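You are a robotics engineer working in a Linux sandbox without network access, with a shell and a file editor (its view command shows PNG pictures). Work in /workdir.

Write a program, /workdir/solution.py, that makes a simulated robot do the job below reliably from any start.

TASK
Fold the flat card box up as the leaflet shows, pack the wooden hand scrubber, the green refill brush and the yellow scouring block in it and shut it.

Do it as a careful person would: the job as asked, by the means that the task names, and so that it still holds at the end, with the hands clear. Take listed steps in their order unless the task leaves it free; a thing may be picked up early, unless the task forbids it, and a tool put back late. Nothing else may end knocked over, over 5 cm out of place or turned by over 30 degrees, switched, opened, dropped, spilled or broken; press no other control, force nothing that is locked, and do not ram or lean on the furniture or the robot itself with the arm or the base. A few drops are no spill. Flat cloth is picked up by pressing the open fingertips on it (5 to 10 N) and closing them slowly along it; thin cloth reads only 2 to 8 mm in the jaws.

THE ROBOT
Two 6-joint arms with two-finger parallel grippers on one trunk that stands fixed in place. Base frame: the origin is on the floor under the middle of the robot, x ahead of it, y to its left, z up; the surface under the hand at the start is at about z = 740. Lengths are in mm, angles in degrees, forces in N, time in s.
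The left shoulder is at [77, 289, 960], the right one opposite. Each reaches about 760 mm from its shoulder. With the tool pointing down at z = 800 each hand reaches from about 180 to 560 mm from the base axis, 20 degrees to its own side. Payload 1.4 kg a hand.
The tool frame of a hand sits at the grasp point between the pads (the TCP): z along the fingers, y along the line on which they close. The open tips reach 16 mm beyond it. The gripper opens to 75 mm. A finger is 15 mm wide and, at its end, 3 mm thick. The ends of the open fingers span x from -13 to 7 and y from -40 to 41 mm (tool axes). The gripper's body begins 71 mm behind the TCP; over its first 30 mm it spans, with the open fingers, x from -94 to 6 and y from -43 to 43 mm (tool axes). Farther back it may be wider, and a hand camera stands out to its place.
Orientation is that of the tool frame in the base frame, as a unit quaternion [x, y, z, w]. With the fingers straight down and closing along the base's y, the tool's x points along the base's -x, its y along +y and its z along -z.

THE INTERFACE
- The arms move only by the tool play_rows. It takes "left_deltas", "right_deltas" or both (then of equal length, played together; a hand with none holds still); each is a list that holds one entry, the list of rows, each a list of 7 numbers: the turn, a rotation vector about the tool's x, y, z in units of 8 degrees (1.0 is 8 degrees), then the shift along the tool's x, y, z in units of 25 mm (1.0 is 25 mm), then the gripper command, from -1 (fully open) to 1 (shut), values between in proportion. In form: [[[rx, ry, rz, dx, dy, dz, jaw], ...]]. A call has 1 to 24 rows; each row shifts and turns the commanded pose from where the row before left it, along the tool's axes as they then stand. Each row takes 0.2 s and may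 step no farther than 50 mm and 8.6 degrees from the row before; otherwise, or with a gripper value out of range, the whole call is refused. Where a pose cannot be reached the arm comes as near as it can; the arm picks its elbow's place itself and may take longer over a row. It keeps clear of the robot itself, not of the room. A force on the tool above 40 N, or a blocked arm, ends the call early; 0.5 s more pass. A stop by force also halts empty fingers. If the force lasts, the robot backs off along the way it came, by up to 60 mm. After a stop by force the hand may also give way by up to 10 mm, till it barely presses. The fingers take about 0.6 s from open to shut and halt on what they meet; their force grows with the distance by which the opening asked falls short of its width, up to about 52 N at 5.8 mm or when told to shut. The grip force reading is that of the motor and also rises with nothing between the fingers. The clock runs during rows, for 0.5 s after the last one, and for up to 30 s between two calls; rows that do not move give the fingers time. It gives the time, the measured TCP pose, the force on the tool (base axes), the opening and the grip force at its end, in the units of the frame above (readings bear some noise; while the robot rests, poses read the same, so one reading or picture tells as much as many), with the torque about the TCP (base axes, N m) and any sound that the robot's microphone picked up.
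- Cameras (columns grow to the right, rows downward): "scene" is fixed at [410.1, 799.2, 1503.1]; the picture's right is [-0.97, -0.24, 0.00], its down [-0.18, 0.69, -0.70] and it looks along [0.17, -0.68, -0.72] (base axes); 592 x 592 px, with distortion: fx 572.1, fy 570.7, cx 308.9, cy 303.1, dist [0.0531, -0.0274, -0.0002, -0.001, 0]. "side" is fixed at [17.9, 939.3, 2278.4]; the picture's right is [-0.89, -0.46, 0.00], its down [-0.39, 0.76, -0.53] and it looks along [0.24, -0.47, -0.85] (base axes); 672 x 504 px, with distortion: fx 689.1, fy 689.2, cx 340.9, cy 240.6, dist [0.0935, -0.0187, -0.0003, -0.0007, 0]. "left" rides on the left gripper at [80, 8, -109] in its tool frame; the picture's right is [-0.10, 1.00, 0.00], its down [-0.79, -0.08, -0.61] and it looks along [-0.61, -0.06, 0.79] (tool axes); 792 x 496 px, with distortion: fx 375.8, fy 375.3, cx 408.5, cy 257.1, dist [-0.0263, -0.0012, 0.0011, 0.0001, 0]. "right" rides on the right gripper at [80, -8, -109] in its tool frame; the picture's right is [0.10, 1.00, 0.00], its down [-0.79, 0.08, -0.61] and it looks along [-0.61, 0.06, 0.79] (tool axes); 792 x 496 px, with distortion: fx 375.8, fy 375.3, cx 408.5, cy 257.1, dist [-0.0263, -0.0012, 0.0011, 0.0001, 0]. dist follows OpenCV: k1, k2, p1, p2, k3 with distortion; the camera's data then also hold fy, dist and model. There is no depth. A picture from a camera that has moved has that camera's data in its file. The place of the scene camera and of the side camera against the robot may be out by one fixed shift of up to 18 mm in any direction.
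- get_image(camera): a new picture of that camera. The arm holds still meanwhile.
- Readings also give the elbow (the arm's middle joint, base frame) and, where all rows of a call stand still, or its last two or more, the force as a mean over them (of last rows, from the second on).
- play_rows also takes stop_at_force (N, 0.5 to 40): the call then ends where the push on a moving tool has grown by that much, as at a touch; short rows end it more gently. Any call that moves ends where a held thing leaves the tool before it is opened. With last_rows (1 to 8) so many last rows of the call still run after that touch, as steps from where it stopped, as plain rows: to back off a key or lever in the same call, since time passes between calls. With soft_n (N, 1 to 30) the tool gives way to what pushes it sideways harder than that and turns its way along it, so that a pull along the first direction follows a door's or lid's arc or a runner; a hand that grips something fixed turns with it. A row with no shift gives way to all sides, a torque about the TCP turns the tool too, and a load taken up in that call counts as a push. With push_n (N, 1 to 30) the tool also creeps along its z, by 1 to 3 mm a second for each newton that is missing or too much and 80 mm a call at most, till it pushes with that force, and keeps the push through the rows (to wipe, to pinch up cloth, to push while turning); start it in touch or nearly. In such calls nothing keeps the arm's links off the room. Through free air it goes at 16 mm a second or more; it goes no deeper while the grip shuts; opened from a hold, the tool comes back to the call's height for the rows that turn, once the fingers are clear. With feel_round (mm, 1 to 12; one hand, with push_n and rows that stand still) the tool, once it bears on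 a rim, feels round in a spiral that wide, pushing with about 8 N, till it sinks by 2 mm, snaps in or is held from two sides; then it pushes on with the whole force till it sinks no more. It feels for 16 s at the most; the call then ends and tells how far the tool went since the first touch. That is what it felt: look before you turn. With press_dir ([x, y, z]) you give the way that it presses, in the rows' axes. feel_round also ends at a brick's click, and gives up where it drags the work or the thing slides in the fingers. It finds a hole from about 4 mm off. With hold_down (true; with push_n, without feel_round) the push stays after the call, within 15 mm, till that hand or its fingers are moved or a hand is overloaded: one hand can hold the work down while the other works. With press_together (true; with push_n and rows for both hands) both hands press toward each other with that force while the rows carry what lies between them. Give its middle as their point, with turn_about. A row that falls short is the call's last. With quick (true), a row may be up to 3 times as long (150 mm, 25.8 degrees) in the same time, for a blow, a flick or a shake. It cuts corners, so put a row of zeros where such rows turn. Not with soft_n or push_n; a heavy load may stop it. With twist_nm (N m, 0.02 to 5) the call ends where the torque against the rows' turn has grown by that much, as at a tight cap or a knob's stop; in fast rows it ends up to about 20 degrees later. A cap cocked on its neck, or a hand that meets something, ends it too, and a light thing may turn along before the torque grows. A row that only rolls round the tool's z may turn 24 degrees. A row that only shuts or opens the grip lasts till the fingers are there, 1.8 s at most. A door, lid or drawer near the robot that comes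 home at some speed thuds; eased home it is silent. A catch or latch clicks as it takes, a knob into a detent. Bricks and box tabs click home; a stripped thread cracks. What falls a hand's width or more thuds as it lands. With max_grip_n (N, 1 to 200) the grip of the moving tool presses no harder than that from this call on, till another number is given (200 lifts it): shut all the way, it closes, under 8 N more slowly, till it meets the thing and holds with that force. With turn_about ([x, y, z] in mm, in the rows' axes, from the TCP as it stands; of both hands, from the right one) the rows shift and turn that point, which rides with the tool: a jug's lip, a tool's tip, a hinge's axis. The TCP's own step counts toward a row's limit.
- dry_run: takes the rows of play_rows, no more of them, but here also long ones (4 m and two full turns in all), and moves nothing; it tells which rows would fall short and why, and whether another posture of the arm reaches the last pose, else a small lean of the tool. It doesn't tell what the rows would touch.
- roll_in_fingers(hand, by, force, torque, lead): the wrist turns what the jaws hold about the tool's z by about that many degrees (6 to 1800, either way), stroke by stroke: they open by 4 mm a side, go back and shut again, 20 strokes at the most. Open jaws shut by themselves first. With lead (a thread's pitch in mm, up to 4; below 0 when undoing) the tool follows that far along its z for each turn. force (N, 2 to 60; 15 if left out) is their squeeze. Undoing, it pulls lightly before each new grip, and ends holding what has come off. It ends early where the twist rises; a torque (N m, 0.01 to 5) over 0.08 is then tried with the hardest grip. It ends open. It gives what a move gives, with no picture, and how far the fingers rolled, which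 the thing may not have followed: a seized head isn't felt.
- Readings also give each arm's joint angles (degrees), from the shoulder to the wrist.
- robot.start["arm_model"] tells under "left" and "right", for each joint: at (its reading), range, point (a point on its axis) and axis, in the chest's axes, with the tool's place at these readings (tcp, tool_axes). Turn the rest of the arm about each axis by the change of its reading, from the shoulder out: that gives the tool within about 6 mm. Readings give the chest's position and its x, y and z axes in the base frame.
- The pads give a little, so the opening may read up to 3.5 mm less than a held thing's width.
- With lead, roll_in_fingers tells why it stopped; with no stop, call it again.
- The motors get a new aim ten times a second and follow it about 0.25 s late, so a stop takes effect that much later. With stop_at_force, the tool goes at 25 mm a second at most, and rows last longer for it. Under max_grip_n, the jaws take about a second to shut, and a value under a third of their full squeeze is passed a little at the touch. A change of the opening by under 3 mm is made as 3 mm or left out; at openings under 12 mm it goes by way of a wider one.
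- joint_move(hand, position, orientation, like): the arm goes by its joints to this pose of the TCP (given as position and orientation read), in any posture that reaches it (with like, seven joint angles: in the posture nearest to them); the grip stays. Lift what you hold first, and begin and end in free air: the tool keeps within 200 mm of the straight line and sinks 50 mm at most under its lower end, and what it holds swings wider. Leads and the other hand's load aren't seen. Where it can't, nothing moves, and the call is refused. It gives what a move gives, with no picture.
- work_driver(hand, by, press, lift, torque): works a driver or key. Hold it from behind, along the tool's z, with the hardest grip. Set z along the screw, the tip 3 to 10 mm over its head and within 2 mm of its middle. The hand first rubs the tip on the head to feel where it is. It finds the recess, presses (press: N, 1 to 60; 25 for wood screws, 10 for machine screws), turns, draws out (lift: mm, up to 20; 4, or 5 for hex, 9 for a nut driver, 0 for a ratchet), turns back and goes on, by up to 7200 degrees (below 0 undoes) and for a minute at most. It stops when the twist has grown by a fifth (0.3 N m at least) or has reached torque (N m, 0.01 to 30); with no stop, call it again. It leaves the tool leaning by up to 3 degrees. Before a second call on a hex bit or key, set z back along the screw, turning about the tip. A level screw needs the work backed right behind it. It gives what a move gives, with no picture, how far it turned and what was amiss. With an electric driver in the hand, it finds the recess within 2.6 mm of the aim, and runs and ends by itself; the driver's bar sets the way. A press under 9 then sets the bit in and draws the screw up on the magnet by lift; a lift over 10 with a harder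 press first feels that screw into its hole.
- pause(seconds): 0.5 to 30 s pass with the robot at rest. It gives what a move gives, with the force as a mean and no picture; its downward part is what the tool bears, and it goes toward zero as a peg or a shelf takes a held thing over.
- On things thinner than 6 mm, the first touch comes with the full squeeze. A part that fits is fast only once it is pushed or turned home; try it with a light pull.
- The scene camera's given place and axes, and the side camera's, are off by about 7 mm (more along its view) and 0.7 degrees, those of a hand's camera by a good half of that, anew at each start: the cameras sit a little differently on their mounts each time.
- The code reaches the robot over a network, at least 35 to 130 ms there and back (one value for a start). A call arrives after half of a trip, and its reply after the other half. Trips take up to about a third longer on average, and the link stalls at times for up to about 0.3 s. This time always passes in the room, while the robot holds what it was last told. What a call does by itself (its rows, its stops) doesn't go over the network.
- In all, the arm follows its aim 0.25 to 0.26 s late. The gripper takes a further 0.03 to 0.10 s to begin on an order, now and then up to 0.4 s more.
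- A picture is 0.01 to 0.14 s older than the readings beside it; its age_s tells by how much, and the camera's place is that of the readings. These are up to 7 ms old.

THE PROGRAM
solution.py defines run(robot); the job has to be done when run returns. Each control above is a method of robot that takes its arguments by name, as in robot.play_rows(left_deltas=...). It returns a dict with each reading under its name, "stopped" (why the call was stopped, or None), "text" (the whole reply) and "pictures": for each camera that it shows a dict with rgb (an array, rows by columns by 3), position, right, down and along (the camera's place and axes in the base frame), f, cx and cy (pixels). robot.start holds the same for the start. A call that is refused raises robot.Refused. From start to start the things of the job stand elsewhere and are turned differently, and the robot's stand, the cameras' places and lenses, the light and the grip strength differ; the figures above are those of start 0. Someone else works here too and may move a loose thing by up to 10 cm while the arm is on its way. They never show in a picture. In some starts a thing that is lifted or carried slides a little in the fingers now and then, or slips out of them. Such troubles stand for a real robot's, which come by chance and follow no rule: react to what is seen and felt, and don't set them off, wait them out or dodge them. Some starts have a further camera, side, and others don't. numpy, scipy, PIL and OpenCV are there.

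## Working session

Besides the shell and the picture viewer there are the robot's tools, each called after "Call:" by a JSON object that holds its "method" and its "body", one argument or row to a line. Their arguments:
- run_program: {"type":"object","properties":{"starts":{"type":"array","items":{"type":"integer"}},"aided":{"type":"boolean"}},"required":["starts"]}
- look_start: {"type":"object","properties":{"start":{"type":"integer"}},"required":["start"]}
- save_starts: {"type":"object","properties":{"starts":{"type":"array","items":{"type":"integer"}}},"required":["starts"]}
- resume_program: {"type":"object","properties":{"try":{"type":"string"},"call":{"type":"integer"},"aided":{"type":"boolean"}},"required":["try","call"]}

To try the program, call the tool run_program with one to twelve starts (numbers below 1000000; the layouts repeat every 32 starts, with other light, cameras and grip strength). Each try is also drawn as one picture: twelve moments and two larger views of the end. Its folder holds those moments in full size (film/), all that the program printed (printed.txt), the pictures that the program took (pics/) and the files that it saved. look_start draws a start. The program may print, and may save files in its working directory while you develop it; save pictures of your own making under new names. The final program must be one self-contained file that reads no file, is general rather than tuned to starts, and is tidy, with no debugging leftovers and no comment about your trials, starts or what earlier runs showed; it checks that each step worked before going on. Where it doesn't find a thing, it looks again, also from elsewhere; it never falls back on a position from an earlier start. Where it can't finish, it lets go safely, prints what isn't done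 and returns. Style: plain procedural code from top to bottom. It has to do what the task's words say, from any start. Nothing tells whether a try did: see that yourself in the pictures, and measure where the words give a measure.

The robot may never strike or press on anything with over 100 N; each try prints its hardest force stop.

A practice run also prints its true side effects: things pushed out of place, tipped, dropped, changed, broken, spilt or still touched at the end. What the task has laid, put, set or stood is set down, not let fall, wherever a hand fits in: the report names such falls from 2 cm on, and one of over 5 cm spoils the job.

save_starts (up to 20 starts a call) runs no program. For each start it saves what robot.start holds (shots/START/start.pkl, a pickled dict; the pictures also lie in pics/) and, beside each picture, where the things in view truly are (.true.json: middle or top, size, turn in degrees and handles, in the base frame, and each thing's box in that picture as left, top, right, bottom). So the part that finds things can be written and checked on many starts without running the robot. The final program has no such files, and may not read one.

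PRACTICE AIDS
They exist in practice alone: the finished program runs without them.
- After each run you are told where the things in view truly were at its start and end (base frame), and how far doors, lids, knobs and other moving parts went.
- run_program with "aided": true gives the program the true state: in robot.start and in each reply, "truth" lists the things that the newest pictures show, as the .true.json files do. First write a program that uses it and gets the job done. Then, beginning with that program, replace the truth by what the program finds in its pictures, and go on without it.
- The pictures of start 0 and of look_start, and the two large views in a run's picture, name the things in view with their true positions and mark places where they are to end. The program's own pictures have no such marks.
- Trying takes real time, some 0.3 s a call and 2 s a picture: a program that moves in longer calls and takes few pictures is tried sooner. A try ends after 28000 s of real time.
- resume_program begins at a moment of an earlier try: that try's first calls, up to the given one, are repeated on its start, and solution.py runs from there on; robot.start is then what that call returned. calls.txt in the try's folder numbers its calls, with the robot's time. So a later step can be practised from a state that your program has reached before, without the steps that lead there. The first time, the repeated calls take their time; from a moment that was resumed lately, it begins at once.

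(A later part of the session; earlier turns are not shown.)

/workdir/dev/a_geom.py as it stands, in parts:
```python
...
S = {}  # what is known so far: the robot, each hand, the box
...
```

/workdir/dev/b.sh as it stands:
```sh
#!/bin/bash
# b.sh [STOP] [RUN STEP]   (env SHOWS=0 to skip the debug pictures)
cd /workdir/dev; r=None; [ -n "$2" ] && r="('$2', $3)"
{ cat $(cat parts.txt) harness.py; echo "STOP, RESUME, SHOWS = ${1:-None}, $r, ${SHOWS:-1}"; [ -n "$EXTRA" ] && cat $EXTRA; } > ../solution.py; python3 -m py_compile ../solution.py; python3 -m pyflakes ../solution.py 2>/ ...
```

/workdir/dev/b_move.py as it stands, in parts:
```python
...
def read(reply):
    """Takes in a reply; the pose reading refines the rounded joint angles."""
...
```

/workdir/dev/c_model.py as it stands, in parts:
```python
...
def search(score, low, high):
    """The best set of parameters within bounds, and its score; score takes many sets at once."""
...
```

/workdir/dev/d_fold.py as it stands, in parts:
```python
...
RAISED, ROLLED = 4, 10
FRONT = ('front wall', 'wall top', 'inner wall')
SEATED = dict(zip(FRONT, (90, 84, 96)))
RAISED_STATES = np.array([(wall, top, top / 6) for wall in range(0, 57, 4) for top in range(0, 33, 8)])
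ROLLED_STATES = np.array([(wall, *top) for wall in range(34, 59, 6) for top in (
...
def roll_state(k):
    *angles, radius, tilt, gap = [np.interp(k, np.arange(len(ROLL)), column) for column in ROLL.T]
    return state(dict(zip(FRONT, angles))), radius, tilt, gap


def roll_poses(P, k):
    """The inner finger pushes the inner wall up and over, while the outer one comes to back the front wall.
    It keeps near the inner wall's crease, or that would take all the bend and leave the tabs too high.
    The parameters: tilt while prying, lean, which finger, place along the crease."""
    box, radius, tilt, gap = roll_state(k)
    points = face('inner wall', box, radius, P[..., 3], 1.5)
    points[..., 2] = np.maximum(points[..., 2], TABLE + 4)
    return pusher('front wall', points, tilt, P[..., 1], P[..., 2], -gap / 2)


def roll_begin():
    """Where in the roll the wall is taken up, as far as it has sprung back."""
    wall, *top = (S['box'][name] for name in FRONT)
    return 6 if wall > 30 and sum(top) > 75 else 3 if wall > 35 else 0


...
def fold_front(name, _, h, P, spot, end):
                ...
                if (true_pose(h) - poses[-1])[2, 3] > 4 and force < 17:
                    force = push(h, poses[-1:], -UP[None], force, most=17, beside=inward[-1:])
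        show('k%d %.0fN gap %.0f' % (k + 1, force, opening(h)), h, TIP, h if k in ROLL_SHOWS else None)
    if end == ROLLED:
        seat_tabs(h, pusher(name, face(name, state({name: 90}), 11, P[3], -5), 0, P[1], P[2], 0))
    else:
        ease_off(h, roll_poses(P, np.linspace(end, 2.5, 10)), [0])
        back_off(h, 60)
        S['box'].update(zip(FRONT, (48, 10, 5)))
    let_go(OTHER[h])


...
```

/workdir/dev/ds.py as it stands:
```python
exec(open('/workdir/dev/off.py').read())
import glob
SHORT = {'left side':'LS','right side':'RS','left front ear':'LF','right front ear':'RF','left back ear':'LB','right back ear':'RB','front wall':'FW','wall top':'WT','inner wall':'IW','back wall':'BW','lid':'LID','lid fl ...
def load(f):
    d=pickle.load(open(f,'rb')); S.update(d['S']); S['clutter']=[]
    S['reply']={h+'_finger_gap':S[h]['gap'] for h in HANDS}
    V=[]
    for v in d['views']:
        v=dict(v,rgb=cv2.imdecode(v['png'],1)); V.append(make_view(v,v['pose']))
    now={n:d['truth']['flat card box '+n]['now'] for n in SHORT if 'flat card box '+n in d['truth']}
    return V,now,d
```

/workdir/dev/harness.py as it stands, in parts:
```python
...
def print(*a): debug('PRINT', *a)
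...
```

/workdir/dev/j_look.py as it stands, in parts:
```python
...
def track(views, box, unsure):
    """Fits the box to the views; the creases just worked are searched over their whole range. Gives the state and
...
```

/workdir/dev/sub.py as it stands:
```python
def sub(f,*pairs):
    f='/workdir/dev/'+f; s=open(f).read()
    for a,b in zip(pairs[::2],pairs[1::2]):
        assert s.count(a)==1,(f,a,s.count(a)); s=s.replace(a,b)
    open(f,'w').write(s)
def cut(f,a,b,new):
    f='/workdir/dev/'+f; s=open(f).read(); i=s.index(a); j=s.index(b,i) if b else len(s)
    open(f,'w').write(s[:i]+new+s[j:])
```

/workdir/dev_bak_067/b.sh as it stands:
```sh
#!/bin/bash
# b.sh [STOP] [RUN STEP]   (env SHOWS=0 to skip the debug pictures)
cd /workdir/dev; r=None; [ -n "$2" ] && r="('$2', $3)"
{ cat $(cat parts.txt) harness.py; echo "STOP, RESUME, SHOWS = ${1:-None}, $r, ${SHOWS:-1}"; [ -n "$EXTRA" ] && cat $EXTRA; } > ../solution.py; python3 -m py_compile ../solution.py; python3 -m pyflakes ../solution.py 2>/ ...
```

```bash
cd /workdir; for s in 130 132 134 136 137 160; do echo "--- $s"; grep -B7 -A2 "far off its path" runs/067_start$s/log.txt | cut -c1-190 | sed 's/ LS=.*RB=[0-9()]*//'; done; sed -n 1,266p dev/d_fold.py
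```

```text
--- 130
  #8 glance left 77/89 at 440 208 -77 err [ 3.8  2.7 -0.1]
 [-8 0.1N] [26 1.1N] [59 0.5N] [93 1.4N] [126 0.4N] [160 0.4N]    over tip [-74.8  30.7  11. ] F [-0. -2. -2.]
  #9 look 0.88 at 440 206 -76 err [2.7 0.6 0.5]-20
== right front ear 160 right [ -6.3 -29.4 -57.4 -40.    5.6  53.4] -0.73
  #10 glance left 91/96 at 442 203 -76 err [ 4.7 -2.3  0.6]
    holds tip [-65.1 118.8   8.9] F [-1. -2. 25.]
  #11 glance right 84/90 at 442 207 -77 err [4.9 2.1 0.3]
 [-6 0.4N] [27 0.7N] [60 0.9N]PRINT the right hand is far off its path
  #12 look 0.92 at 439 205 -77 err [1.7 0.  0.2]-19
== left front ear 160 left [-14.   22.5  94.4 -35.2 -21.6 -63.8] -1.0
--- 132
 [2N 0.0]    k3 2N gap 0 tip [  -1.4 -122.    54.2] F [-0. -2. -3.]
 [2N 35.6]    k4 2N gap 36 tip [  0.8 -74.2  70.5] F [0. 0. 3.]
    k5 8N gap 45 tip [  1.3 -62.2  70.6] F [ 2. -1. 14.]
    k6 17N gap 41 tip [ -1.4 -57.4  65.7] F [-0. -5. 27.]
    k7 17N gap 29 tip [ -0.3 -60.3  61.5] F [ 3. -7. 28.]
    k8 17N gap 22 tip [ -0.4 -62.6  58.8] F [ 2. -6. 28.]
    k9 17N gap 17 tip [ -0.5 -65.1  55.9] F [ 3. -5. 28.]
PRINT the right hand is far off its path
  #31 look 0.83 at 362 155 0 err [ 5.1 -0.8  0.1] FW=52 WT=41 IW=3
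== front wall 0 right [ 8.1  1.  -0.6 -0.6] 10 -0.23
--- 134
    holds tip [ 9.8 38.   4.8] F [ 4.  3. 29.]
  #2 glance right 67/77 at 538 66 45 err [ 4.4 -2.8  0.3]
    table tip [-155.9    0.5    0.5] F [-0.  1. 10.]
    bears tip [-153.3    2.9   -1.4] F [-16.  -0.   2.]
    pried tip [-168.5   -0.5   33.6] F [ 5.  0. -0.]
    table tip [-156.2    1.8    1.3] F [-4.  1. 10.]
    bears tip [-146.7    2.1    0.7] F [-8.  0.  1.]
 [1 3.0N r50] [11 3.4N r49] [17 4.2N r48] [20 5.0N r48] [56 5.9N r43]PRINT the right hand is far off its path
  #3 look 0.92 at 538 64 45 err [ 3.6 -4.9  0. ] LS=38
== left side 151 right [ 8.  -0.2 -0.  -0.1 38.6 -0.4] -0.27
--- 136
    holds tip [-14.1   0.7   3. ] F [-3. -1. 23.]
  #4 glance right 67/83 at 432 281 -138 err [-7.7  1.6  0.6]
    table tip [155.3  17.8   2.5] F [-4. -1. 10.]
    bears tip [153.7  20.7  -0.1] F [22.  2.  2.]
    pried tip [168.1  18.7  37.8] F [-7. -0. -1.]
    table tip [156.5  18.6   2.4] F [6. 2. 9.]
    bears tip [147.8  21.6   1.4] F [10.  2.  0.]
 [1 3.0N r51] [10 3.6N r51] [13 4.4N r50] [15 5.3N r50] [28 6.2N r48]PRINT the right hand is far off its path
  #5 look 0.91 at 430 278 -139 err [-9.4 -1.2  0.4] RS=35
== right side 151 right [16.  -6.6 -0.2 20.2 32.8 -6. ] -0.96
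--- 137
  #52 look 0.93 at 293 229 -108 err [8.  0.3 0.3 0.3] FW=90 WT=84(80) IW=96(99) BW=35 LW=97 RW=34
== right lid wing 167 right [ 16.   13.3  -1.  200.4  38.7  -0.3] -0.83
  #53 glance left 56/59 at 295 229 -108 err [9.1 0.5 0.4 0.2]
    holds tip [ -8.6 162.7   3.7] F [-8. -4. 27.]
  #54 glance right 53/56 at 295 230 -108 err [ 8.9  0.7  0.2 -0.1]
    table tip [143.9 201.7  -0.3] F [3. 2. 8.]
    bears tip [115.6 201.5  12.2] F [ 3. -3.  0.]
 [31 3.0N r27] [57 2.7N r30] [76 2.7N r33] [88 3.1N r33] [102 3.7N r34] [107 5.3N r22] [114 6.8N r19]PRINT the right hand is far off its path
  #55 look 0.83 at 293 229 -108 err [6.8 0.4 0.4 0.3] FW=90 WT=84(80) IW=96(99) BW=35 LW=98 RW=59
== right lid wing 167 right [  8.2  -0.3  -0.9 211.7  38.   -0. ] -0.21
--- 160
  #15 glance left 66/81 at 411 99 -95 err [-2.9 -0.3 -0.2]
 [-6 0.1N] [27 0.2N] [60 0.8N] [94 0.7N] [127 0.3N] [160 0.2N]    over tip [-76.6  29.6   6.8] F [ 1.  3. -2.]
  #16 look 0.84 at 410 98 -94 err [-4.1 -2.   0.1]-22
== right front ear 160 right [  9.7 -45.  133.3 -13.7  -1.7 -12.8] -0.91
  #17 glance left 67/72 at 412 95 -95 err [-2.2 -5.3 -0.2]
    holds tip [-64.7 110.    4.5] F [-0. -3. 26.]
  #18 glance right 63/73 at 411 97 -95 err [-2.9 -3.1 -0.5]
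 [-9 0.2N] [25 0.6N] [59 1.1N]PRINT the right hand is far off its path
  #19 look 0.92 at 411 97 -95 err [-3.6 -2.  -0.4]-21
== right back ear 160 right [ -8.3 -36.6 -35.   -4.    2.1  20.2] -0.78


# ---------------------------------------------------------------- planning a stroke, holding the card down

GOOD, POOR = -1., -2.  # values of a plan: good enough as the box lies, and not to be tried


def plan_stroke(h, poses, gaps, boxes, low, high, cost, skip=(), other=None):
    """The best parameters of a stroke. poses(P) gives the tool's pose at each of the box's states."""
    def score(P):
        T = poses(P[:, None])
        q = joints(h, T)
        jumps = np.abs(np.diff(q, axis=1)).max((1, 2)) > 120
        return (merit(q, clearance(h, q, gaps, boxes, other, skip, False), 5).min(1) - cost(P) - 3 * jumps
                + merit(joints(h, backed(T[:, [0, -1]], 50)), 99).min(1) / 2)

    return search(score, low, high)


def swept_balls(h, poses, gap, force=(0, 0, 0)):
    """The room that an arm takes in these poses, and where it is commanded to be to push with this force."""
    q = joints(h, poses).reshape(-1, 6)
    middles, radii = arm_balls(h, np.vstack([q, q + load_for(h, q, force)]), gap)
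    return middles.reshape(-1, 3), np.tile(radii, len(middles))


def off_table(points):
    return np.maximum(S['edge'] + 15 - points[..., 0], 0) / 10


def plan_hold(h, other, boxes, low, high, aim=(0, 0), leeway=(300, 300), height=CARD):
    """A pose over the blank in which the shut fingertips press down, clear of the other arm and of the panels.
    They must not lean far the way they close, or they catch the card."""
    touched = lying() if height == CARD else FRONT

    def poses(P):
        return shift(vec(P[..., 3], P[..., 4], height)) @ leaning(P) @ shift(-TIP)

    def score(P):
        T = blank_pose() @ poses(P)
        q = joints(h, T)
        every = np.repeat(q[:, None], np.broadcast(*boxes.values()).size, 1)
        tips = np.repeat(apply(T, TIP)[:, None, None], every.shape[1], 1)
        clear = np.minimum(clearance(h, every, 0, boxes, tips=False), box_distance(tips, boxes, touched)[..., 0] - 6).min(1)
        pressed = q + load_for(h, q, -24 * UP)
        strain = np.maximum(np.abs(pressed - q).max(1) / 14 - 1, 0) + 15 * np.maximum(np.abs(T[:, 2, 1]) - .53, 0)
        middles, radii = arm_balls(h, np.array([q, pressed]), 0)
        clear = np.minimum(clear, (body_distance(middles) - radii).min((0, 2)) + 5)
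        apart = (arm_distance(middles, other) - radii).min((0, 2))
        return (merit(q, np.minimum(clear, apart / 2)) + merit(joints(h, backed(T, 70)), 99) + merit(pressed, 99) / 2
                - norm(norm(slack(h, q))) / 25 + .25 - strain + np.minimum(apart / 60 - 1, 0) / 3 - off_table(apply(T, TIP))
                - (norm(P[:, :2]) / 100)**2 - norm((P[:, 3:] - aim) / leeway)**2)

    best, value = search(score, (-50, -50, -180, *low), (50, 50, 180, *high))
    return poses(best), value


def hold(h, spot, against=(0, 0, 0), force=20):
    approach(h, blank_pose() @ spot, 70, 0)
    S[h]['holds'] = T = blank_pose() @ spot
    go(h, backed(T, 6), exact=True)
    q = joints(h, T)
    load = load_for(h, q, -force * UP)
    felt = np.linalg.solve(jacobian(h, q, TIP).T, STIFFNESS * (load + np.clip(load, -FRICTION, FRICTION)))[:3]
    go(h, T, step=2, force=-force * min(1, 25 / norm(felt), 14 / np.abs(load).max()) * UP)
    if norm(against):
        follow(h, [q], load=S[h]['load'] + load_for(h, q, against))
    hand, share = S[h], min(1, 28 / norm(S['reply'][h + '_wrist_force']))
    send(h, [hand['q'] + share * (hand['command'] - hand['q'])] * 2)
    show('holds', h)


def let_go(h):
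    T = S[h].pop('holds')
    go(h, shift(4 * UP) @ T, step=2)
    go(h, stand_off(h, T, 70))


def ease_off(h, poses, gaps=None):
    follow(h, joints(h, poses), gaps, np.linspace(S[h]['load'], 0, len(poses) + 1)[1:])


def pusher(name, points, tilt, lean, flip, reach):
    """Poses in which the jaws close across a panel's crease and a fingertip is at the points. The wrist tilts
    outward and leans along the crease; reach is the fingertip's distance outward from the middle of the jaws."""
    out, sign = outward(name), np.where(flip > 0, 1, -1)
    R = rz(atand(out[1], out[0])) @ ry(tilt) @ rx(lean) @ rz(-90 * sign) @ DOWN
    return shift(points) @ R @ shift(-TIP - vec(0, sign * reach, 0))


def outward(name):
    return (blank_pose() @ CREASES[name])[:3, 0]


def bear(h, T, finger, out, push):
    """Sets a fingertip on the table outside its place in pose T and pushes it inward. Gives the table's felt height."""
    go(h, shift(5 * out + 5 * UP) @ T, exact=True)
    q = joints(h, shift(5 * out - 1.5 * UP) @ T)
    follow(h, [q], load=load_for(h, q, -3 * UP, finger))
    felt = shift((apply(true_pose(h), finger) - apply(T, finger)) * UP)
    show('table', h, finger)
    q = joints(h, felt @ T)
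    follow(h, [q, q], load=load_for(h, q, -push * out - [[2], [1]] * UP, finger), tail=1)
    show('bears', h, finger)
    return felt


def prying_cost(h, name, P, edge):
    """There must be bare table to start from, and neither touch nor push may be lost in the joints' friction."""
    lost, out = slack(h, joints(h, pusher(name, edge, P[..., 0], P[..., 1], P[..., 2], 37.5))), outward(name)
    return (off_table(edge + 8 * out) + np.maximum(1.5 - room_distance(edge + 15 * out) / 18, 0)
            + np.maximum(norm(out @ lost) - 9, 0) / 12 + np.maximum(norm(UP @ lost) - 11, 0) / 12)


def more_push():
    """Each new attempt pries harder, till the third."""
    return 1.5 * (S['attempt'] % 3)


def pry(h, name, P, edge, pushes):
    """Raises a flat panel's edge along these points: the outer finger bears on it and takes it along by friction."""
    out, pushes = outward(name), pushes + more_push()
    poses = pusher(name, edge, P[0], P[1], P[2], 37.5)
    finger = TIP + [0, 37.5 * np.sign(out @ poses[0][:3, 1]), 0]
    travel(h, joints(h, shift(5 * out + 35 * UP) @ poses[0]), 75)
    poses = bear(h, poses[0], finger, out, pushes[0]) @ poses
    q = joints(h, np.concatenate([poses[1:], shift(np.outer([0, 10, 20, 30], out)) @ poses[-1]]))
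    follow(h, q, load=load_for(h, q, -np.r_[pushes[1:], pushes[-1] / 2, 0, 0, 0][:, None] * out, finger))
    show('pried', h, finger, h)


# ---------------------------------------------------------------- the sides and the lid's wings

FLAPS = {}  # width, middle of the straight edge, room along it, where the other hand may hold
for hand_name in HANDS:
    near, far = sorted((-55 * SIDE[hand_name], 15 * SIDE[hand_name]))
    FLAPS[hand_name + ' side'] = 53.5, 0, 25, (near, -55), (far, 55)
    FLAPS[hand_name + ' lid wing'] = 45, -212 * SIDE[hand_name], 12, (near, 165), (far, 255)


def side_poses(name, P, a):
    """The parameters: tilt and lean while prying, which finger, place along the crease, tilt and lean while pushing."""
    points = face(name, state({name: a}), FLAPS[name][0] + np.interp(a, [0, 45], [-4, -12.5]), P[..., 3], .5)
    points[..., 2] = np.maximum(points[..., 2], TABLE + 1.5)
    return pusher(name, points, P[..., 4], P[..., 5], P[..., 2], 17)


def first_angle(name):
    """Where the finger starts behind a panel: on the table, unless the panel stands well up."""
    return S['box'][name] - 22 if S['box'][name] > 35 else 0


def plan_side(h, name, goal):
    width, middle, room, *holding = FLAPS[name]
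    a = np.array([0, 40, first_angle(name), 90, goal])
    used, out = np.arange(2 if a[2] else 0, 5), outward(name)
    run_up = shift(np.outer([6, 0, 0 if a[2] else 14, 0, 0], out))

    def poses(P):
        edge = face(name, state({name: a[:2]}), width, P[..., 3])
        prying = pusher(name, edge, P[..., 0], P[..., 1], P[..., 2], 37.5)
        return (run_up @ np.concatenate([prying, side_poses(name, P, a[2:])], -3))[..., used, :, :]

    def cost(P):
        prying = prying_cost(h, name, P, face(name, state({name: 0}), width, P[:, 3]))
        q = joints(h, poses(P[:, None]))
        middles, radii = arm_balls(h, q, 34)
        cramped = np.clip(46 - q[..., 2], 0, 20) / 15 + np.clip(10 - (body_distance(middles) - radii).min(-1), 0, 15) / 10
        return (((P - [8, 0, 0, middle, 38, 0]) / [30, 50, 99, 100, 50, 60])**2).sum(1) + prying * (not a[2]) + cramped.max(1)

    P, value = plan_stroke(h, poses, np.where(used < 2, 75, 34), state({name: a[used]}),
                           (6, -15, -1, middle - room, 25, -24), (16, 15, 1, middle + room, 45, 24), cost)
    work = swept_balls(h, poses(P)[-2:], 34, -5 * out - 6 * UP)
    if not a[2]:
        work = join(work, swept_balls(h, poses(P)[:2], 75, -12 * out))
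    aim, leeway = (0, P[3] * PANELS[name][1][0]), (300, 300 if a[2] else 100)
    spot, held = plan_hold(OTHER[h], work, state({name: a[2:]}), *holding, aim, leeway) if value > POOR else (None, 0)
    return value + held, h, P, spot


def pushed_angle(name, T, gap):
    """The angle to which the fingertips, at pose T, push a panel from its outer face; gap's sign picks the finger."""
    X = apply(inv(hinge(name)) @ T, [(x, gap / 2 + y * np.sign(gap), 15.5) for x in (-4.2, 6.8) for y in (0, 2.4)])
    return ((atand(X[:, 2], X[:, 0]) + 90) % 360 - 90 + atand(CARD / 2, norm(X[:, ::2]))).max()


def fold_side(name, goal, h, P, spot):
    """Gets a finger under the panel and pushes it over to the goal, from where it springs back."""
    finger, out, aim, felt = TIP + [0, 17 * np.sign(P[2]), 0], outward(name), first_angle(name), np.eye(4)
    hold(OTHER[h], spot, (3 + more_push()) * out)
    approach(h, side_poses(name, P, aim), 55, 34)
    ears = [ear for ear in EARS if PANELS[ear][0] == name and S['box'][ear] < 5]
    S['unsure'] = [([name], ANGLES)] + [(ears, np.arange(-36, 1, 4))] * bool(ears)
    if S['box'][name] < 6:
        pry(h, name, P, face(name, state({name: np.linspace(0, 44, 8)}), FLAPS[name][0], P[3]), np.full(8, 10.))
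    if aim:
        go(h, side_poses(name, P, aim), exact=True)
    else:
        start = shift(4 * out) @ side_poses(name, P, 0)
        travel(h, joints(h, shift(15 * out + 25 * UP) @ start), 34)
        felt = bear(h, start, finger, out, 5)
    force = 3
    for _ in range(16):
        aim = pushed_angle(name, inv(felt) @ true_pose(h), 2 * finger[1])
        debug(' [%.0f %.1fN r%.0f]' % (aim, force, norm(apply(inv(hinge(name)) @ inv(felt) @ true_pose(h), finger)[::2])), end='')
        if aim > goal - 2:
            break
        a = aim + min(goal - aim, 18) * np.array([1, 2, 3]) / 3
        ways = plane(name, state({name: a + np.interp(a, [0, 45], [40, 0])}))[:, :3, 2]
        force = push(h, felt @ side_poses(name, P, a), ways, force, most=12 if goal > 100 else 5, point=finger)
    show('over', h, finger, h)
    ease_off(h, side_poses(name, P, np.linspace(aim, min(aim, 90) - 20, 9)))
    set_gap(h, 60)
    back_off(h, 50)
    S['box'].update({name: max((aim - 18) * 2 / 3, 0), **dict.fromkeys(ears, -14)})
    let_go(OTHER[h])


# ---------------------------------------------------------------- the ears

def ear_poses(name, P, a):
    """The shut fingertips go round low down, but lift the ear over the slots in the base. The parameters are the
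    tool's leans and roll, at 0 and at 155."""
    low = apply(inv(CREASES[name]) @ CREASES[PANELS[name][0]], [6, 0, 0])[1]
    points = face(name, state({name: a}), 47, low, 4)
    points[..., 2] = TABLE + np.interp(a, [45, 95, 115, 150], [8.5, 20, 21, 12])
    late = np.clip(np.asarray(a) / 155, 0, 1)[..., None]
    return shift(points) @ leaning(P[..., :3] * (1 - late) + (P[..., 3:] + P[..., :3] * [0, 0, 1]) * late) @ shift(-TIP)


def plan_ear(h, name, goal):
    """The fingers must meet the ear at its lower edge: higher up they would push the side over instead."""
    a = np.array([-30, 0, 30, 55, 110, goal - 5])
    planes = plane(name, state({name: a, PANELS[name][0]: 88}))
    x0, x1, thick = finger_section(-29)
    corners = [(x, y, -29) for x in (x0, x1) for y in (-thick, thick)]

    def cost(P):
        spare = -apply(inv(planes) @ ear_poses(name, P[:, None], a), corners)[..., 2].max(2)
        return np.maximum([4, 11, 10, 5, -8, -2] - spare, 0).max(1) / 10 + ((P / [120, 120, 999, 90, 90, 400])**2).sum(1)

    P, value = plan_stroke(h, lambda P: ear_poses(name, P, a), 0, None, (-45, -45, -180, -40, -40, -120),
                           (45, 45, 180, 40, 40, 120), cost, [name])
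    work = swept_balls(h, ear_poses(name, P, a), 0, 4 * planes[:, :3, 2])
    spot, held = plan_hold(OTHER[h], work, state({name: a[1::2]}), (-70, -120), (70, 160)) if value > POOR else (None, 0)
    return value + held, h, P, spot


def fold_ear(name, goal, h, P, spot):
    a = np.linspace(S['box'][name] - 20, goal, 31)
    hold(OTHER[h], spot)
    approach(h, ear_poses(name, P, a[0]), 60, 0)
    S['unsure'] = [([PANELS[name][0]], ANGLES[14:25]), ([name], np.arange(-32, 113, 4))]
    path, ways, force = ear_poses(name, P, a), plane(name, state({name: a + 10}))[:, :3, 2], 0
    go(h, path[0], exact=True)
    for i in range(1, 31, 5):
        force = push(h, path[i:i + 5], ways[i:i + 5], force, most=6)
        debug(' [%.0f %.1fN]' % (a[i + 4], force), end='')
    show('over', h, TIP, h)
    ease_off(h, ear_poses(name, P, np.linspace(goal, 60, 14)))
    back_off(h, 60)
    S['box'][name] = 85
    let_go(OTHER[h])


# ---------------------------------------------------------------- the front wall
```

```bash
cd /workdir; grep -H "r,off" runs/06[1-4]_start*/log.txt | grep -E "k(5|7|9) " | sed -E 's/runs.//; s/.log.txt: */ /; s/err \[[^]]*\]//; s/(LS|RS|LF|RF|LB|RB|BW)=[-0-9]+ //g; s/F \[.*//' | cut -c1-130 | grep -E "064_start(49|67|11|15|19|24|63)|063_start(17|3 |35)" | head -60
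```

```text
(no output)
```

```bash
cd /workdir; grep -l "r,off" runs/*/log.txt | tr '\n' ' '; grep -H "r,off" runs/06[34]_start*/log.txt | head -5; grep -H "r,off" runs/06[34]_start{49,67,11,15,19,24,63,21,18}/log.txt 2>/dev/null | grep -E " k(2|4|6|8|10) " | sed -E 's/runs.//; s/.log.txt: */ /; s/err \[[^]]*\]//; s/(LS|RS|LF|RF|LB|RB|BW)=[-0-9]+ //g; s/F \[.*//; s/\[[0-9]+N [0-9.]+\] *//' | cut -c1-120 | head -50
```

```text
runs/059_start14/log.txt runs/060_start14/log.txt runs/061_start10/log.txt runs/061_start16/log.txt runs/061_start18/log.txt runs/061_start23/log.txt runs/061_start25/log.txt runs/061_start28/log.txt runs/061_start32/log.txt runs/061_start37/log.txt runs/061_start40/log.txt runs/061_start41/log.txt runs/061_start6/log.txt runs/063_start13/log.txt runs/063_start17/log.txt runs/063_start18/log.txt runs/063_start21/log.txt runs/063_start23/log.txt runs/063_start25/log.txt runs/063_start29/log.txt runs/063_start3/log.txt runs/063_start30/log.txt runs/063_start31/log.txt runs/063_start35/log.txt runs/063_start37/log.txt runs/064_start11/log.txt runs/064_start15/log.txt runs/064_start19/log.txt runs/064_start24/log.txt runs/064_start26/log.txt runs/064_start27/log.txt runs/064_start4/log.txt runs/064_start49/log.txt runs/064_start63/log.txt runs/064_start67/log.txt runs/063_start13/log.txt: [1N 0.0]    k2 2N gap 0 err [0.6 3.7 0.3] RS=85 LF=90 RF=89 LB=88 RB=88 FW=19 WT=30 IW=3 r,off [  8.8 -13.2] tip [  15.7 -147.1   23.1] F [-0. -2. -2.]
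runs/063_start13/log.txt:    k6 6N gap 41 err [0.6 3.8 0.4] LF=90 RF=96 LB=88 RB=88 FW=90 WT=82 IW=13 r,off [21.7 -4.6] tip [ 17.1 -63.8  45.4] F [ 2. -2.  9.]
runs/063_start13/log.txt:    k8 6N gap 21 err [0.6 4.1 0.4] LS=90 RS=91 LF=90 RF=90 LB=88 RB=88 FW=90 WT=98 IW=48 r,off [16.6  1.1] tip [ 17.3 -70.9  35.5] F [-2. -8.  6.]
runs/063_start13/log.txt:    k10 7N gap 27 err [0.5 4.2 0.5] LS=90 RS=90 LF=90 RF=90 LB=88 RB=88 FW=90 WT=98 IW=58 r,off [39.9  1. ] tip [ 15.7 -67.9  17.1] F [ 1. -2.  8.]
runs/063_start17/log.txt: [2N 0.0]    k2 2N gap 0 err [1.7 1.9 0.5] LS=88 FW=10 WT=33 IW=14 r,off [13.6 -5.7] tip [  -3.3 -146.2   23.7] F [-3. -7.  2.]
064_start49 k2 2N gap 0  FW=11 WT=31 IW=14 r,off [13.6 -5.7] tip [   8.3 -146.1   24.5] 
064_start49 k6 3N gap 40  FW=91 WT=60 IW=13 r,off [16.8  1.5] tip [ -3.3 -69.3  48.9] 
064_start49 k8 5N gap 20  FW=90 WT=97 IW=43 r,off [17.9 -2.7] tip [ -3.1 -65.9  38.1] 
064_start49 k10 6N gap 25  FW=90 WT=97 IW=57 r,off [36.4 -3.9] tip [ -3.6 -63.2  22.3] 
064_start67 k2 2N gap 0  FW=14 WT=29 IW=13 r,off [12.6 -4.9] tip [  12.7 -144.1   27.3] 
064_start67 k6 2N gap 40  FW=91 WT=64 IW=10 r,off [14.   1.8] tip [ -1.1 -71.7  47.4] 
064_start67 k8 7N gap 21  FW=90 WT=96 IW=41 r,off [16.8 -0.9] tip [  0.1 -67.2  38.1] 
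064_start67 k10 6N gap 26  FW=90 WT=97 IW=54 r,off [35.  -0.7] tip [  0.2 -65.2  23.5] 
064_start11 k2 2N gap 0  FW=9 WT=45 IW=5 r,off [16.5 -5.7] tip [  -1.5 -146.5   26.8] 
064_start11 k6 6N gap 41  FW=90 WT=72 IW=10 r,off [22. -0.] tip [  1.5 -63.8  47. ] 
064_start11 k8 6N gap 22  FW=90 WT=98 IW=39 r,off [14.8  0.5] tip [  1.4 -69.9  38.3] 
064_start11 k10 7N gap 27  FW=90 WT=98 IW=53 r,off [34.4  0.5] tip [  0.4 -66.9  23.3] 
064_start15 k2 2N gap 0  FW=10 WT=43 IW=6 r,off [15.2 -5.8] tip [  -0.9 -145.8   26.3] 
064_start15 k6 4N gap 41  FW=90 WT=76 IW=10 r,off [21.8 -0.3] tip [  0.  -63.8  45.4] 
064_start15 k8 5N gap 22  FW=90 WT=99 IW=38 r,off [15.8  0.8] tip [ -0.8 -69.5  37.3] 
064_start15 k10 6N gap 26  FW=90 WT=98 IW=54 r,off [33.7 -0.2] tip [ -0.  -66.5  24.2] 
064_start19 k2 2N gap 0  FW=16 WT=34 IW=3 r,off [10.2 -8.4] tip [ -16.2 -144.7   25.2] 
064_start19 k6 4N gap 41  FW=90 WT=66 IW=11 r,off [24.6  0.4] tip [-13.5 -61.6  49.3] 
064_start19 k8 6N gap 21  FW=90 WT=99 IW=43 r,off [17.2 -1.2] tip [-14.2 -67.9  36.7] 
064_start19 k10 6N gap 28  FW=90 WT=98 IW=52 r,off [34.6 -1.5] tip [-14.  -64.7  24.5] 
064_start24 k2 2N gap 0  FW=13 WT=31 IW=13 r,off [11.8 -6.6] tip [  -3.2 -145.1   24.8] 
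064_start24 k6 6N gap 41  FW=90 WT=68 IW=14 r,off [25.5  0.5] tip [  1.8 -61.1  47.8] 
064_start24 k8 6N gap 21  FW=90 WT=94 IW=46 r,off [17.8 -0.1] tip [  0.9 -68.1  36.4] 
064_start24 k10 5N gap 25  FW=90 WT=95 IW=59 r,off [35.4  0.2] tip [  0.9 -67.   22.2] 
064_start63 k2 2N gap 0  FW=14 WT=32 IW=11 r,off [11.9 -6.2] tip [  -1.8 -144.8   25.4] 
064_start63 k6 6N gap 42  FW=89 WT=68 IW=11 r,off [27.3  1.8] tip [  0.5 -60.9  48.5] 
064_start63 k8 9N gap 22  FW=91 WT=99 IW=23 r,off [16.5  0.2] tip [  0.3 -65.7  40.2] 
064_start63 k10 5N gap 28  FW=90 WT=97 IW=54 r,off [38.5 -1.6] tip [  1.8 -63.8  21. ] 
063_start21 k2 2N gap 0  WT=6 r,off [ 8.8 23.8] tip [   1.2 -143.6   26.6] 
063_start21 k6 0N gap 42  WT=6 r,off [-55.8  35. ] tip [  0.9 -61.9  45.7] 
063_start21 k8 3N gap 23  WT=6 r,off [-65.1  38.6] tip [  3.  -58.3  40.4] 
063_start21 k10 2N gap 27  WT=6 r,off [-77.7  23.6] tip [  5.2 -44.   20.7] 
063_start21 k2 2N gap 0  FW=30 WT=18 r,off [  4.1 -17.6] tip [  -0.3 -143.3   25.5] 
063_start21 k6 5N gap 41  FW=91 WT=74 IW=11 r,off [19.3 -0.1] tip [  1.5 -66.3  45.4] 
063_start21 k8 6N gap 21  FW=91 WT=99 IW=36 r,off [12.4  2.3] tip [  0.2 -72.3  39.2] 
063_start21 k10 7N gap 26  FW=90 WT=98 IW=55 r,off [32.5  2.4] tip [ -0.5 -70.4  23.7] 
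063_start18 k2 2N gap 0  FW=12 WT=43 IW=5 r,off [11.9 -6.4] tip [   1.2 -144.2   25.1] 
063_start18 k6 5N gap 41  FW=90 WT=68 IW=10 r,off [22.7  0.6] tip [ -0.4 -63.4  48.6] 
063_start18 k8 6N gap 22  FW=90 WT=98 IW=36 r,off [15.2  1.9] tip [ -0.3 -70.   37.6] 
063_start18 k10 6N gap 28  FW=90 WT=98 IW=49 r,off [32.9  1.3] tip [ -0.2 -66.8  25.4] 
```

```bash
cd /workdir/dev; grep -lE "== front wall.*\] 4 " /tmp/mk/*.txt | tr '\n' ' '; cat > ed.py <<'E'
from sub import *
sub('d_fold.py',"""    It keeps near the inner wall's crease, or that would take all the bend and leave the tabs too high.
    The parameters: tilt while prying, lean, which finger, place along the crease.\"\"\"
    box, radius, tilt, gap = roll_state(k)
""","""    It keeps near the inner wall's crease, or that would take all the bend and leave the tabs too high. It rides up
    a wall that is raised for the first time, so it meets one raised before that much higher.
    The parameters: tilt while prying, lean, which finger, place along the crease.\"\"\"
    box, radius, tilt, gap = roll_state(k)
    radius = radius + np.interp(k, [RAISED, RAISED + 1], [8, 0]) * (roll_begin() == 3)
""",
"""        S['box'].update(zip(FRONT, (48, 10, 5)))
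""","""        S['box'].update(zip(FRONT, (46, 12, 4)))
        S['unsure'] = [(FRONT, RAISED_STATES[np.abs(RAISED_STATES[:, 0] - 22) > 16])]
""",
"""RAISED_STATES = np.array([(wall, top, top / 6) for wall in range(0, 57, 4) for top in range(0, 33, 8)])""",
"""RAISED_STATES = np.array([(wall, top, top / 3) for wall in range(0, 57, 4) for top in range(0, 25, 6)])""")
E
python3 ed.py; sed -i 's/^ROLL_SHOWS = .*/ROLL_SHOWS = (3, 4, 5, 6, 7, 8, 9)/' harness.py
cat > z2.py <<'E'
exec(open('/workdir/dev/ds.py').read())
import sys
for run,n in (('067_start131',37),('067_start145',43),('067_start136',None),('065_start113',None),('064_start49',None),('064_start67',None)):
    L=open('/workdir/runs/%s/log.txt'%run).read()
    import re
    n=int(re.search(r'#(\d+) look',L.split('k3 ')[1]).group(1))
    V,now,d=load('/workdir/runs/%s/v%03d.pkl'%(run,n))
    S['box'].update(zip(FRONT,(46,12,4)))
    for U in (RAISED_STATES, RAISED_STATES[np.abs(RAISED_STATES[:, 0] - 22) > 16]):
        b,s=track(V,S['box'],[(FRONT,U)])
        print(run,n,[round(b[k]) for k in FRONT],[round(now.get(k,-99)) for k in FRONT],round(s,2))
E
SHOWS=1 ./b.sh 4; python3 z2.py
```

```text
/tmp/mk/17.txt /tmp/mk/3.txt /tmp/mk/8.txt 067_start131 37 [41, 24, 6] [43, 16, 14] 0.85
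067_start131 37 [41, 24, 6] [43, 16, 14] 0.85
067_start145 43 [45, 7, 0] [46, 4, 1] 0.87
067_start145 43 [45, 7, 0] [46, 4, 1] 0.87
067_start136 36 [44, 15, 3] [46, 13, 2] 0.89
067_start136 36 [44, 15, 3] [46, 13, 2] 0.89
065_start113 45 [42, 19, 3] [46, 12, 5] 0.84
065_start113 45 [42, 19, 3] [46, 12, 5] 0.84
064_start49 44 [41, 17, 1] [43, 14, 5] 0.9
064_start49 44 [41, 17, 1] [43, 14, 5] 0.9
064_start67 41 [43, 15, 4] [46, 13, 2] 0.86
064_start67 41 [43, 15, 4] [46, 13, 2] 0.86
```

Call:
{"method": "run_program", "body": {
  "starts": [131,163,195,227,259,168,200,232,177,209],
  "aided": true
}}

```text
start 131: the program ran to its end; ended at 1567 s after 978 calls; force stops 0; side effects: none; picture: runs/068_start131/film.png
truly, at the start (base frame, mm): flat card box middle [431.0, 230.0, 741.0], turned -43.0 degrees; wooden hand scrubber middle [357.0, -82.0, 754.0], turned -102.0 degrees; flat card box inside top [432.0, 231.0, 743.0], turned -43.0 degrees; green refill brush middle [438.0, -109.0, 754.0], turned 74.0 degrees; yellow scouring block middle [520.0, -130.0, 754.0], turned -109.0 degrees; grey order tray middle [439.0, -106.0, 746.0], turned -106.0 degrees; flat card box left front ear middle [271.0, 239.0, 741.0], turned to -0.0 degrees (shut 90.0, open 0.0); flat card box inner wall middle [320.0, 111.0, 741.0], turned to 0.0 degrees (shut 90.0, open 0.0); flat card box wall top middle [340.0, 133.0, 741.0], turned to -0.0 degrees (shut 90.0, open 0.0); flat card box front wall middle [360.0, 155.0, 741.0], turned to -0.0 degrees (shut 90.0, open 0.0); flat card box right front ear middle [451.0, 71.0, 741.0], turned to -0.0 degrees (shut 90.0, open 0.0); flat card box left side middle [341.0, 314.0, 741.0], turned to 0.0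 degrees (shut 90.0, open 0.0); flat card box left back ear middle [411.0, 389.0, 741.0], turned to 0.0 degrees (shut 90.0, open 0.0); flat card box right side middle [521.0, 146.0, 741.0], turned to 0.0 degrees (shut 90.0, open 0.0); flat card box back wall middle [501.0, 306.0, 741.0], turned to -0.0 degrees (shut 90.0, open 0.0); flat card box right back ear middle [591.0, 221.0, 741.0], turned to 0.0 degrees (shut 90.0, open 0.0)
truly, at the end (base frame, mm): flat card box middle [380.0, 107.0, 742.0], turned 0.0 degrees; wooden hand scrubber middle [357.0, -82.0, 754.0], turned -102.0 degrees; flat card box inside top [380.0, 109.0, 743.0], turned 0.0 degrees; green refill brush middle [438.0, -109.0, 754.0], turned 74.0 degrees; yellow scouring block middle [520.0, -130.0, 754.0], turned -109.0 degrees; flat card box lid flap middle [382.0, 402.0, 742.0], turned to 0.0 degrees (shut 90.0, open 0.0); flat card box left lid wing middle [269.0, 312.0, 742.0], turned to 0.3 degrees (shut 90.0, open 0.0); flat card box lid middle [381.0, 308.0, 741.0], turned to -0.0 degrees (shut 90.0, open 0.0); flat card box right lid wing middle [494.0, 311.0, 742.0], turned to 0.0 degrees (shut 90.0, open 0.0); flat card box left back ear middle [311.0, 183.0, 770.0], turned to 85.5 degrees (shut 90.0, open 0.0); flat card box back wall middle [381.0, 210.0, 742.0], turned to 0.0 degrees (shut 90.0, open 0.0); flat card box right back ear middle [448.0, 180.0, 768.0], turned to 89.3 degrees (shut 90.0, open 0.0); flat card box left side middle [282.0, 108.0, 768.0], turned to 86.0 degrees (shut 90.0, open 0.0); tea towel middle [541.0, 682.0, 760.0], its own corners [[654.0, 607.0, 769.0], [654.0, 756.0, 745.0], [440.0, 756.0, 745.0], [432.0, 611.0, 764.0]], 25% lying open; white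 towel tub middle [543.0, 680.0, 765.0], turned -90.0 degrees; flat card box right side middle [476.0, 106.0, 768.0], turned to 90.2 degrees (shut 90.0, open 0.0)
truly, parts that move: flat card box left front ear turns from 90 (shut) to 0 (open) degrees: -0 at the start, -28.9 to 157.8 on the way, 85.5 at the end; flat card box inner wall turns from 90 (shut) to 0 (open) degrees: 0 at the start, -1.6 to 12.3 on the way, 1.3 at the end; flat card box wall top turns from 90 (shut) to 0 (open) degrees: -0 at the start, -0 to 99.6 on the way, 58.4 at the end; flat card box front wall turns from 90 (shut) to 0 (open) degrees: -0 at the start, -0 to 91 on the way, 52.1 at the end; flat card box right front ear turns from 90 (shut) to 0 (open) degrees: -0 at the start, -57.8 to 161.9 on the way, 88 at the end; flat card box left side turns from 90 (shut) to 0 (open) degrees: 0 at the start, 0 to 147.3 on the way, 86 at the end; flat card box left back ear turns from 90 (shut) to 0 (open) degrees: 0 at the start, -28.8 to 158.2 on the way, 85.5 at the end; flat card box right side turns from 90 (shut) to 0 (open) degrees: 0 at the start, 0 to 154.9 on the way, 90.2 at the end

start 163: the program ran to its end; ended at 1017 s after 552 calls; force stops 0; side effects: none; picture: runs/068_start163/film.png
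truly, at the start (base frame, mm): flat card box middle [431.0, 230.0, 741.0], turned -43.0 degrees; wooden hand scrubber middle [357.0, -82.0, 754.0], turned -102.0 degrees; flat card box inside top [432.0, 232.0, 743.0], turned -43.0 degrees; green refill brush middle [438.0, -109.0, 754.0], turned 74.0 degrees; yellow scouring block middle [520.0, -130.0, 754.0], turned -109.0 degrees; flat card box wall top middle [340.0, 133.0, 741.0], turned to -0.0 degrees (shut 90.0, open 0.0); flat card box inner wall middle [320.0, 111.0, 741.0], turned to 0.0 degrees (shut 90.0, open 0.0); flat card box front wall middle [360.0, 155.0, 741.0], turned to -0.0 degrees (shut 90.0, open 0.0); flat card box left front ear middle [271.0, 239.0, 741.0], turned to -0.0 degrees (shut 90.0, open 0.0); flat card box left side middle [340.0, 314.0, 741.0], turned to 0.0 degrees (shut 90.0, open 0.0); flat card box right front ear middle [451.0, 71.0, 741.0], turned to -0.0 degrees (shut 90.0, open 0.0); flat card box right side middle [521.0, 146.0, 741.0], turned to 0.0 degrees (shut 90.0, open 0.0); flat card box back wall middle [501.0, 306.0, 741.0], turned to -0.0 degrees (shut 90.0, open 0.0); flat card box left back ear middle [410.0, 389.0, 741.0], turned to 0.0 degrees (shut 90.0, open 0.0); flat card box right back ear middle [591.0, 222.0, 741.0], turned to 0.0 degrees (shut 90.0, open 0.0); grey order tray middle [439.0, -106.0, 746.0], turned -106.0 degrees
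truly, at the end (base frame, mm): flat card box middle [383.0, 115.0, 742.0], turned -1.0 degrees; wooden hand scrubber middle [357.0, -82.0, 754.0], turned -102.0 degrees; flat card box inside top [383.0, 116.0, 743.0], turned -1.0 degrees; green refill brush middle [438.0, -109.0, 754.0], turned 74.0 degrees; yellow scouring block middle [520.0, -130.0, 754.0], turned -109.0 degrees; flat card box lid flap middle [386.0, 409.0, 742.0], turned to 0.0 degrees (shut 90.0, open 0.0); flat card box left lid wing middle [273.0, 320.0, 742.0], turned to 0.4 degrees (shut 90.0, open 0.0); flat card box lid middle [385.0, 316.0, 742.0], turned to -0.3 degrees (shut 90.0, open 0.0); flat card box left back ear middle [317.0, 190.0, 768.0], turned to 87.1 degrees (shut 90.0, open 0.0); flat card box right lid wing middle [497.0, 318.0, 742.0], turned to 0.2 degrees (shut 90.0, open 0.0); flat card box back wall middle [384.0, 218.0, 742.0], turned to 0.2 degrees (shut 90.0, open 0.0); flat card box right back ear middle [451.0, 187.0, 769.0], turned to 89.5 degrees (shut 90.0, open 0.0); flat card box left side middle [287.0, 116.0, 768.0], turned to 90.3 degrees (shut 90.0, open 0.0); tea towel middle [541.0, 682.0, 760.0], its own corners [[654.0, 607.0, 769.0], [654.0, 756.0, 745.0], [440.0, 756.0, 745.0], [432.0, 611.0, 764.0]], 25% lying open; white towel tub middle [543.0, 680.0, 765.0], turned -90.0 degrees; flat card box right side middle [480.0, 114.0, 768.0], turned to 88.8 degrees (shut 90.0, open 0.0)
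truly, parts that move: flat card box wall top turns from 90 (shut) to 0 (open) degrees: -0 at the start, -0 to 98.6 on the way, 80.6 at the end; flat card box inner wall turns from 90 (shut) to 0 (open) degrees: 0 at the start, -1.6 to 106.6 on the way, 98.5 at the end; flat card box front wall turns from 90 (shut) to 0 (open) degrees: -0 at the start, -0.1 to 90.7 on the way, 89.5 at the end; flat card box left front ear turns from 90 (shut) to 0 (open) degrees: -0 at the start, -44.8 to 160 on the way, 89.6 at the end; flat card box left side turns from 90 (shut) to 0 (open) degrees: 0 at the start, 0 to 151.4 on the way, 90.3 at the end; flat card box right front ear turns from 90 (shut) to 0 (open) degrees: -0 at the start, -55.5 to 160.7 on the way, 89.6 at the end; flat card box right side turns from 90 (shut) to 0 (open) degrees: 0 at the start, 0 to 154.5 on the way, 88.8 at the end; flat card box back wall turns from 90 (shut) to 0 (open) degrees: -0 at the start, -1.8 to 1.5 on the way, 0.2 at the end

start 195: the program ran to its end; ended at 1257 s after 678 calls; force stops 0; side effects: none; picture: runs/068_start195/film.png
truly, at the start (base frame, mm): flat card box middle [431.0, 230.0, 741.0], turned -43.0 degrees; wooden hand scrubber middle [357.0, -82.0, 754.0], turned -102.0 degrees; flat card box inside top [432.0, 231.0, 743.0], turned -43.0 degrees; green refill brush middle [438.0, -109.0, 754.0], turned 74.0 degrees; yellow scouring block middle [520.0, -130.0, 754.0], turned -109.0 degrees; grey order tray middle [439.0, -106.0, 746.0], turned -106.0 degrees; flat card box left front ear middle [271.0, 239.0, 741.0], turned to -0.0 degrees (shut 90.0, open 0.0); flat card box wall top middle [340.0, 133.0, 741.0], turned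 to -0.0 degrees (shut 90.0, open 0.0); flat card box inner wall middle [320.0, 111.0, 741.0], turned to 0.0 degrees (shut 90.0, open 0.0); flat card box front wall middle [360.0, 155.0, 741.0], turned to -0.0 degrees (shut 90.0, open 0.0); flat card box left side middle [341.0, 314.0, 741.0], turned to 0.0 degrees (shut 90.0, open 0.0); flat card box right front ear middle [451.0, 71.0, 741.0], turned to -0.0 degrees (shut 90.0, open 0.0); flat card box left back ear middle [411.0, 389.0, 741.0], turned to 0.0 degrees (shut 90.0, open 0.0); flat card box right side middle [521.0, 146.0, 741.0], turned to 0.0 degrees (shut 90.0, open 0.0); flat card box back wall middle [501.0, 306.0, 741.0], turned to -0.0 degrees (shut 90.0, open 0.0); flat card box right back ear middle [591.0, 221.0, 741.0], turned to 0.0 degrees (shut 90.0, open 0.0)
truly, at the end (base frame, mm): flat card box middle [364.0, 196.0, 742.0], turned 8.0 degrees; wooden hand scrubber middle [357.0, -82.0, 754.0], turned -102.0 degrees; flat card box inside top [363.0, 197.0, 743.0], turned 8.0 degrees; green refill brush middle [438.0, -109.0, 754.0], turned 74.0 degrees; yellow scouring block middle [520.0, -130.0, 754.0], turned -109.0 degrees; flat card box lid flap middle [323.0, 487.0, 741.0], turned to 0.0 degrees (shut 90.0, open 0.0); flat card box lid middle [336.0, 395.0, 742.0], turned to -0.0 degrees (shut 90.0, open 0.0); flat card box left lid wing middle [224.0, 383.0, 742.0], turned to 0.1 degrees (shut 90.0, open 0.0); flat card box left back ear middle [286.0, 261.0, 768.0], turned to 85.0 degrees (shut 90.0, open 0.0); flat card box right lid wing middle [446.0, 414.0, 742.0], turned to 0.0 degrees (shut 90.0, open 0.0); flat card box back wall middle [349.0, 298.0, 742.0], turned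 to 0.0 degrees (shut 90.0, open 0.0); flat card box right back ear middle [420.0, 278.0, 768.0], turned to 88.6 degrees (shut 90.0, open 0.0); flat card box left side middle [268.0, 182.0, 768.0], turned to 89.1 degrees (shut 90.0, open 0.0); flat card box right side middle [459.0, 209.0, 768.0], turned to 89.4 degrees (shut 90.0, open 0.0); flat card box wall top middle [374.0, 123.0, 795.0], turned to 80.9 degrees (shut 90.0, open 0.0); flat card box inner wall middle [373.0, 126.0, 769.0], turned to 98.2 degrees (shut 90.0, open 0.0)
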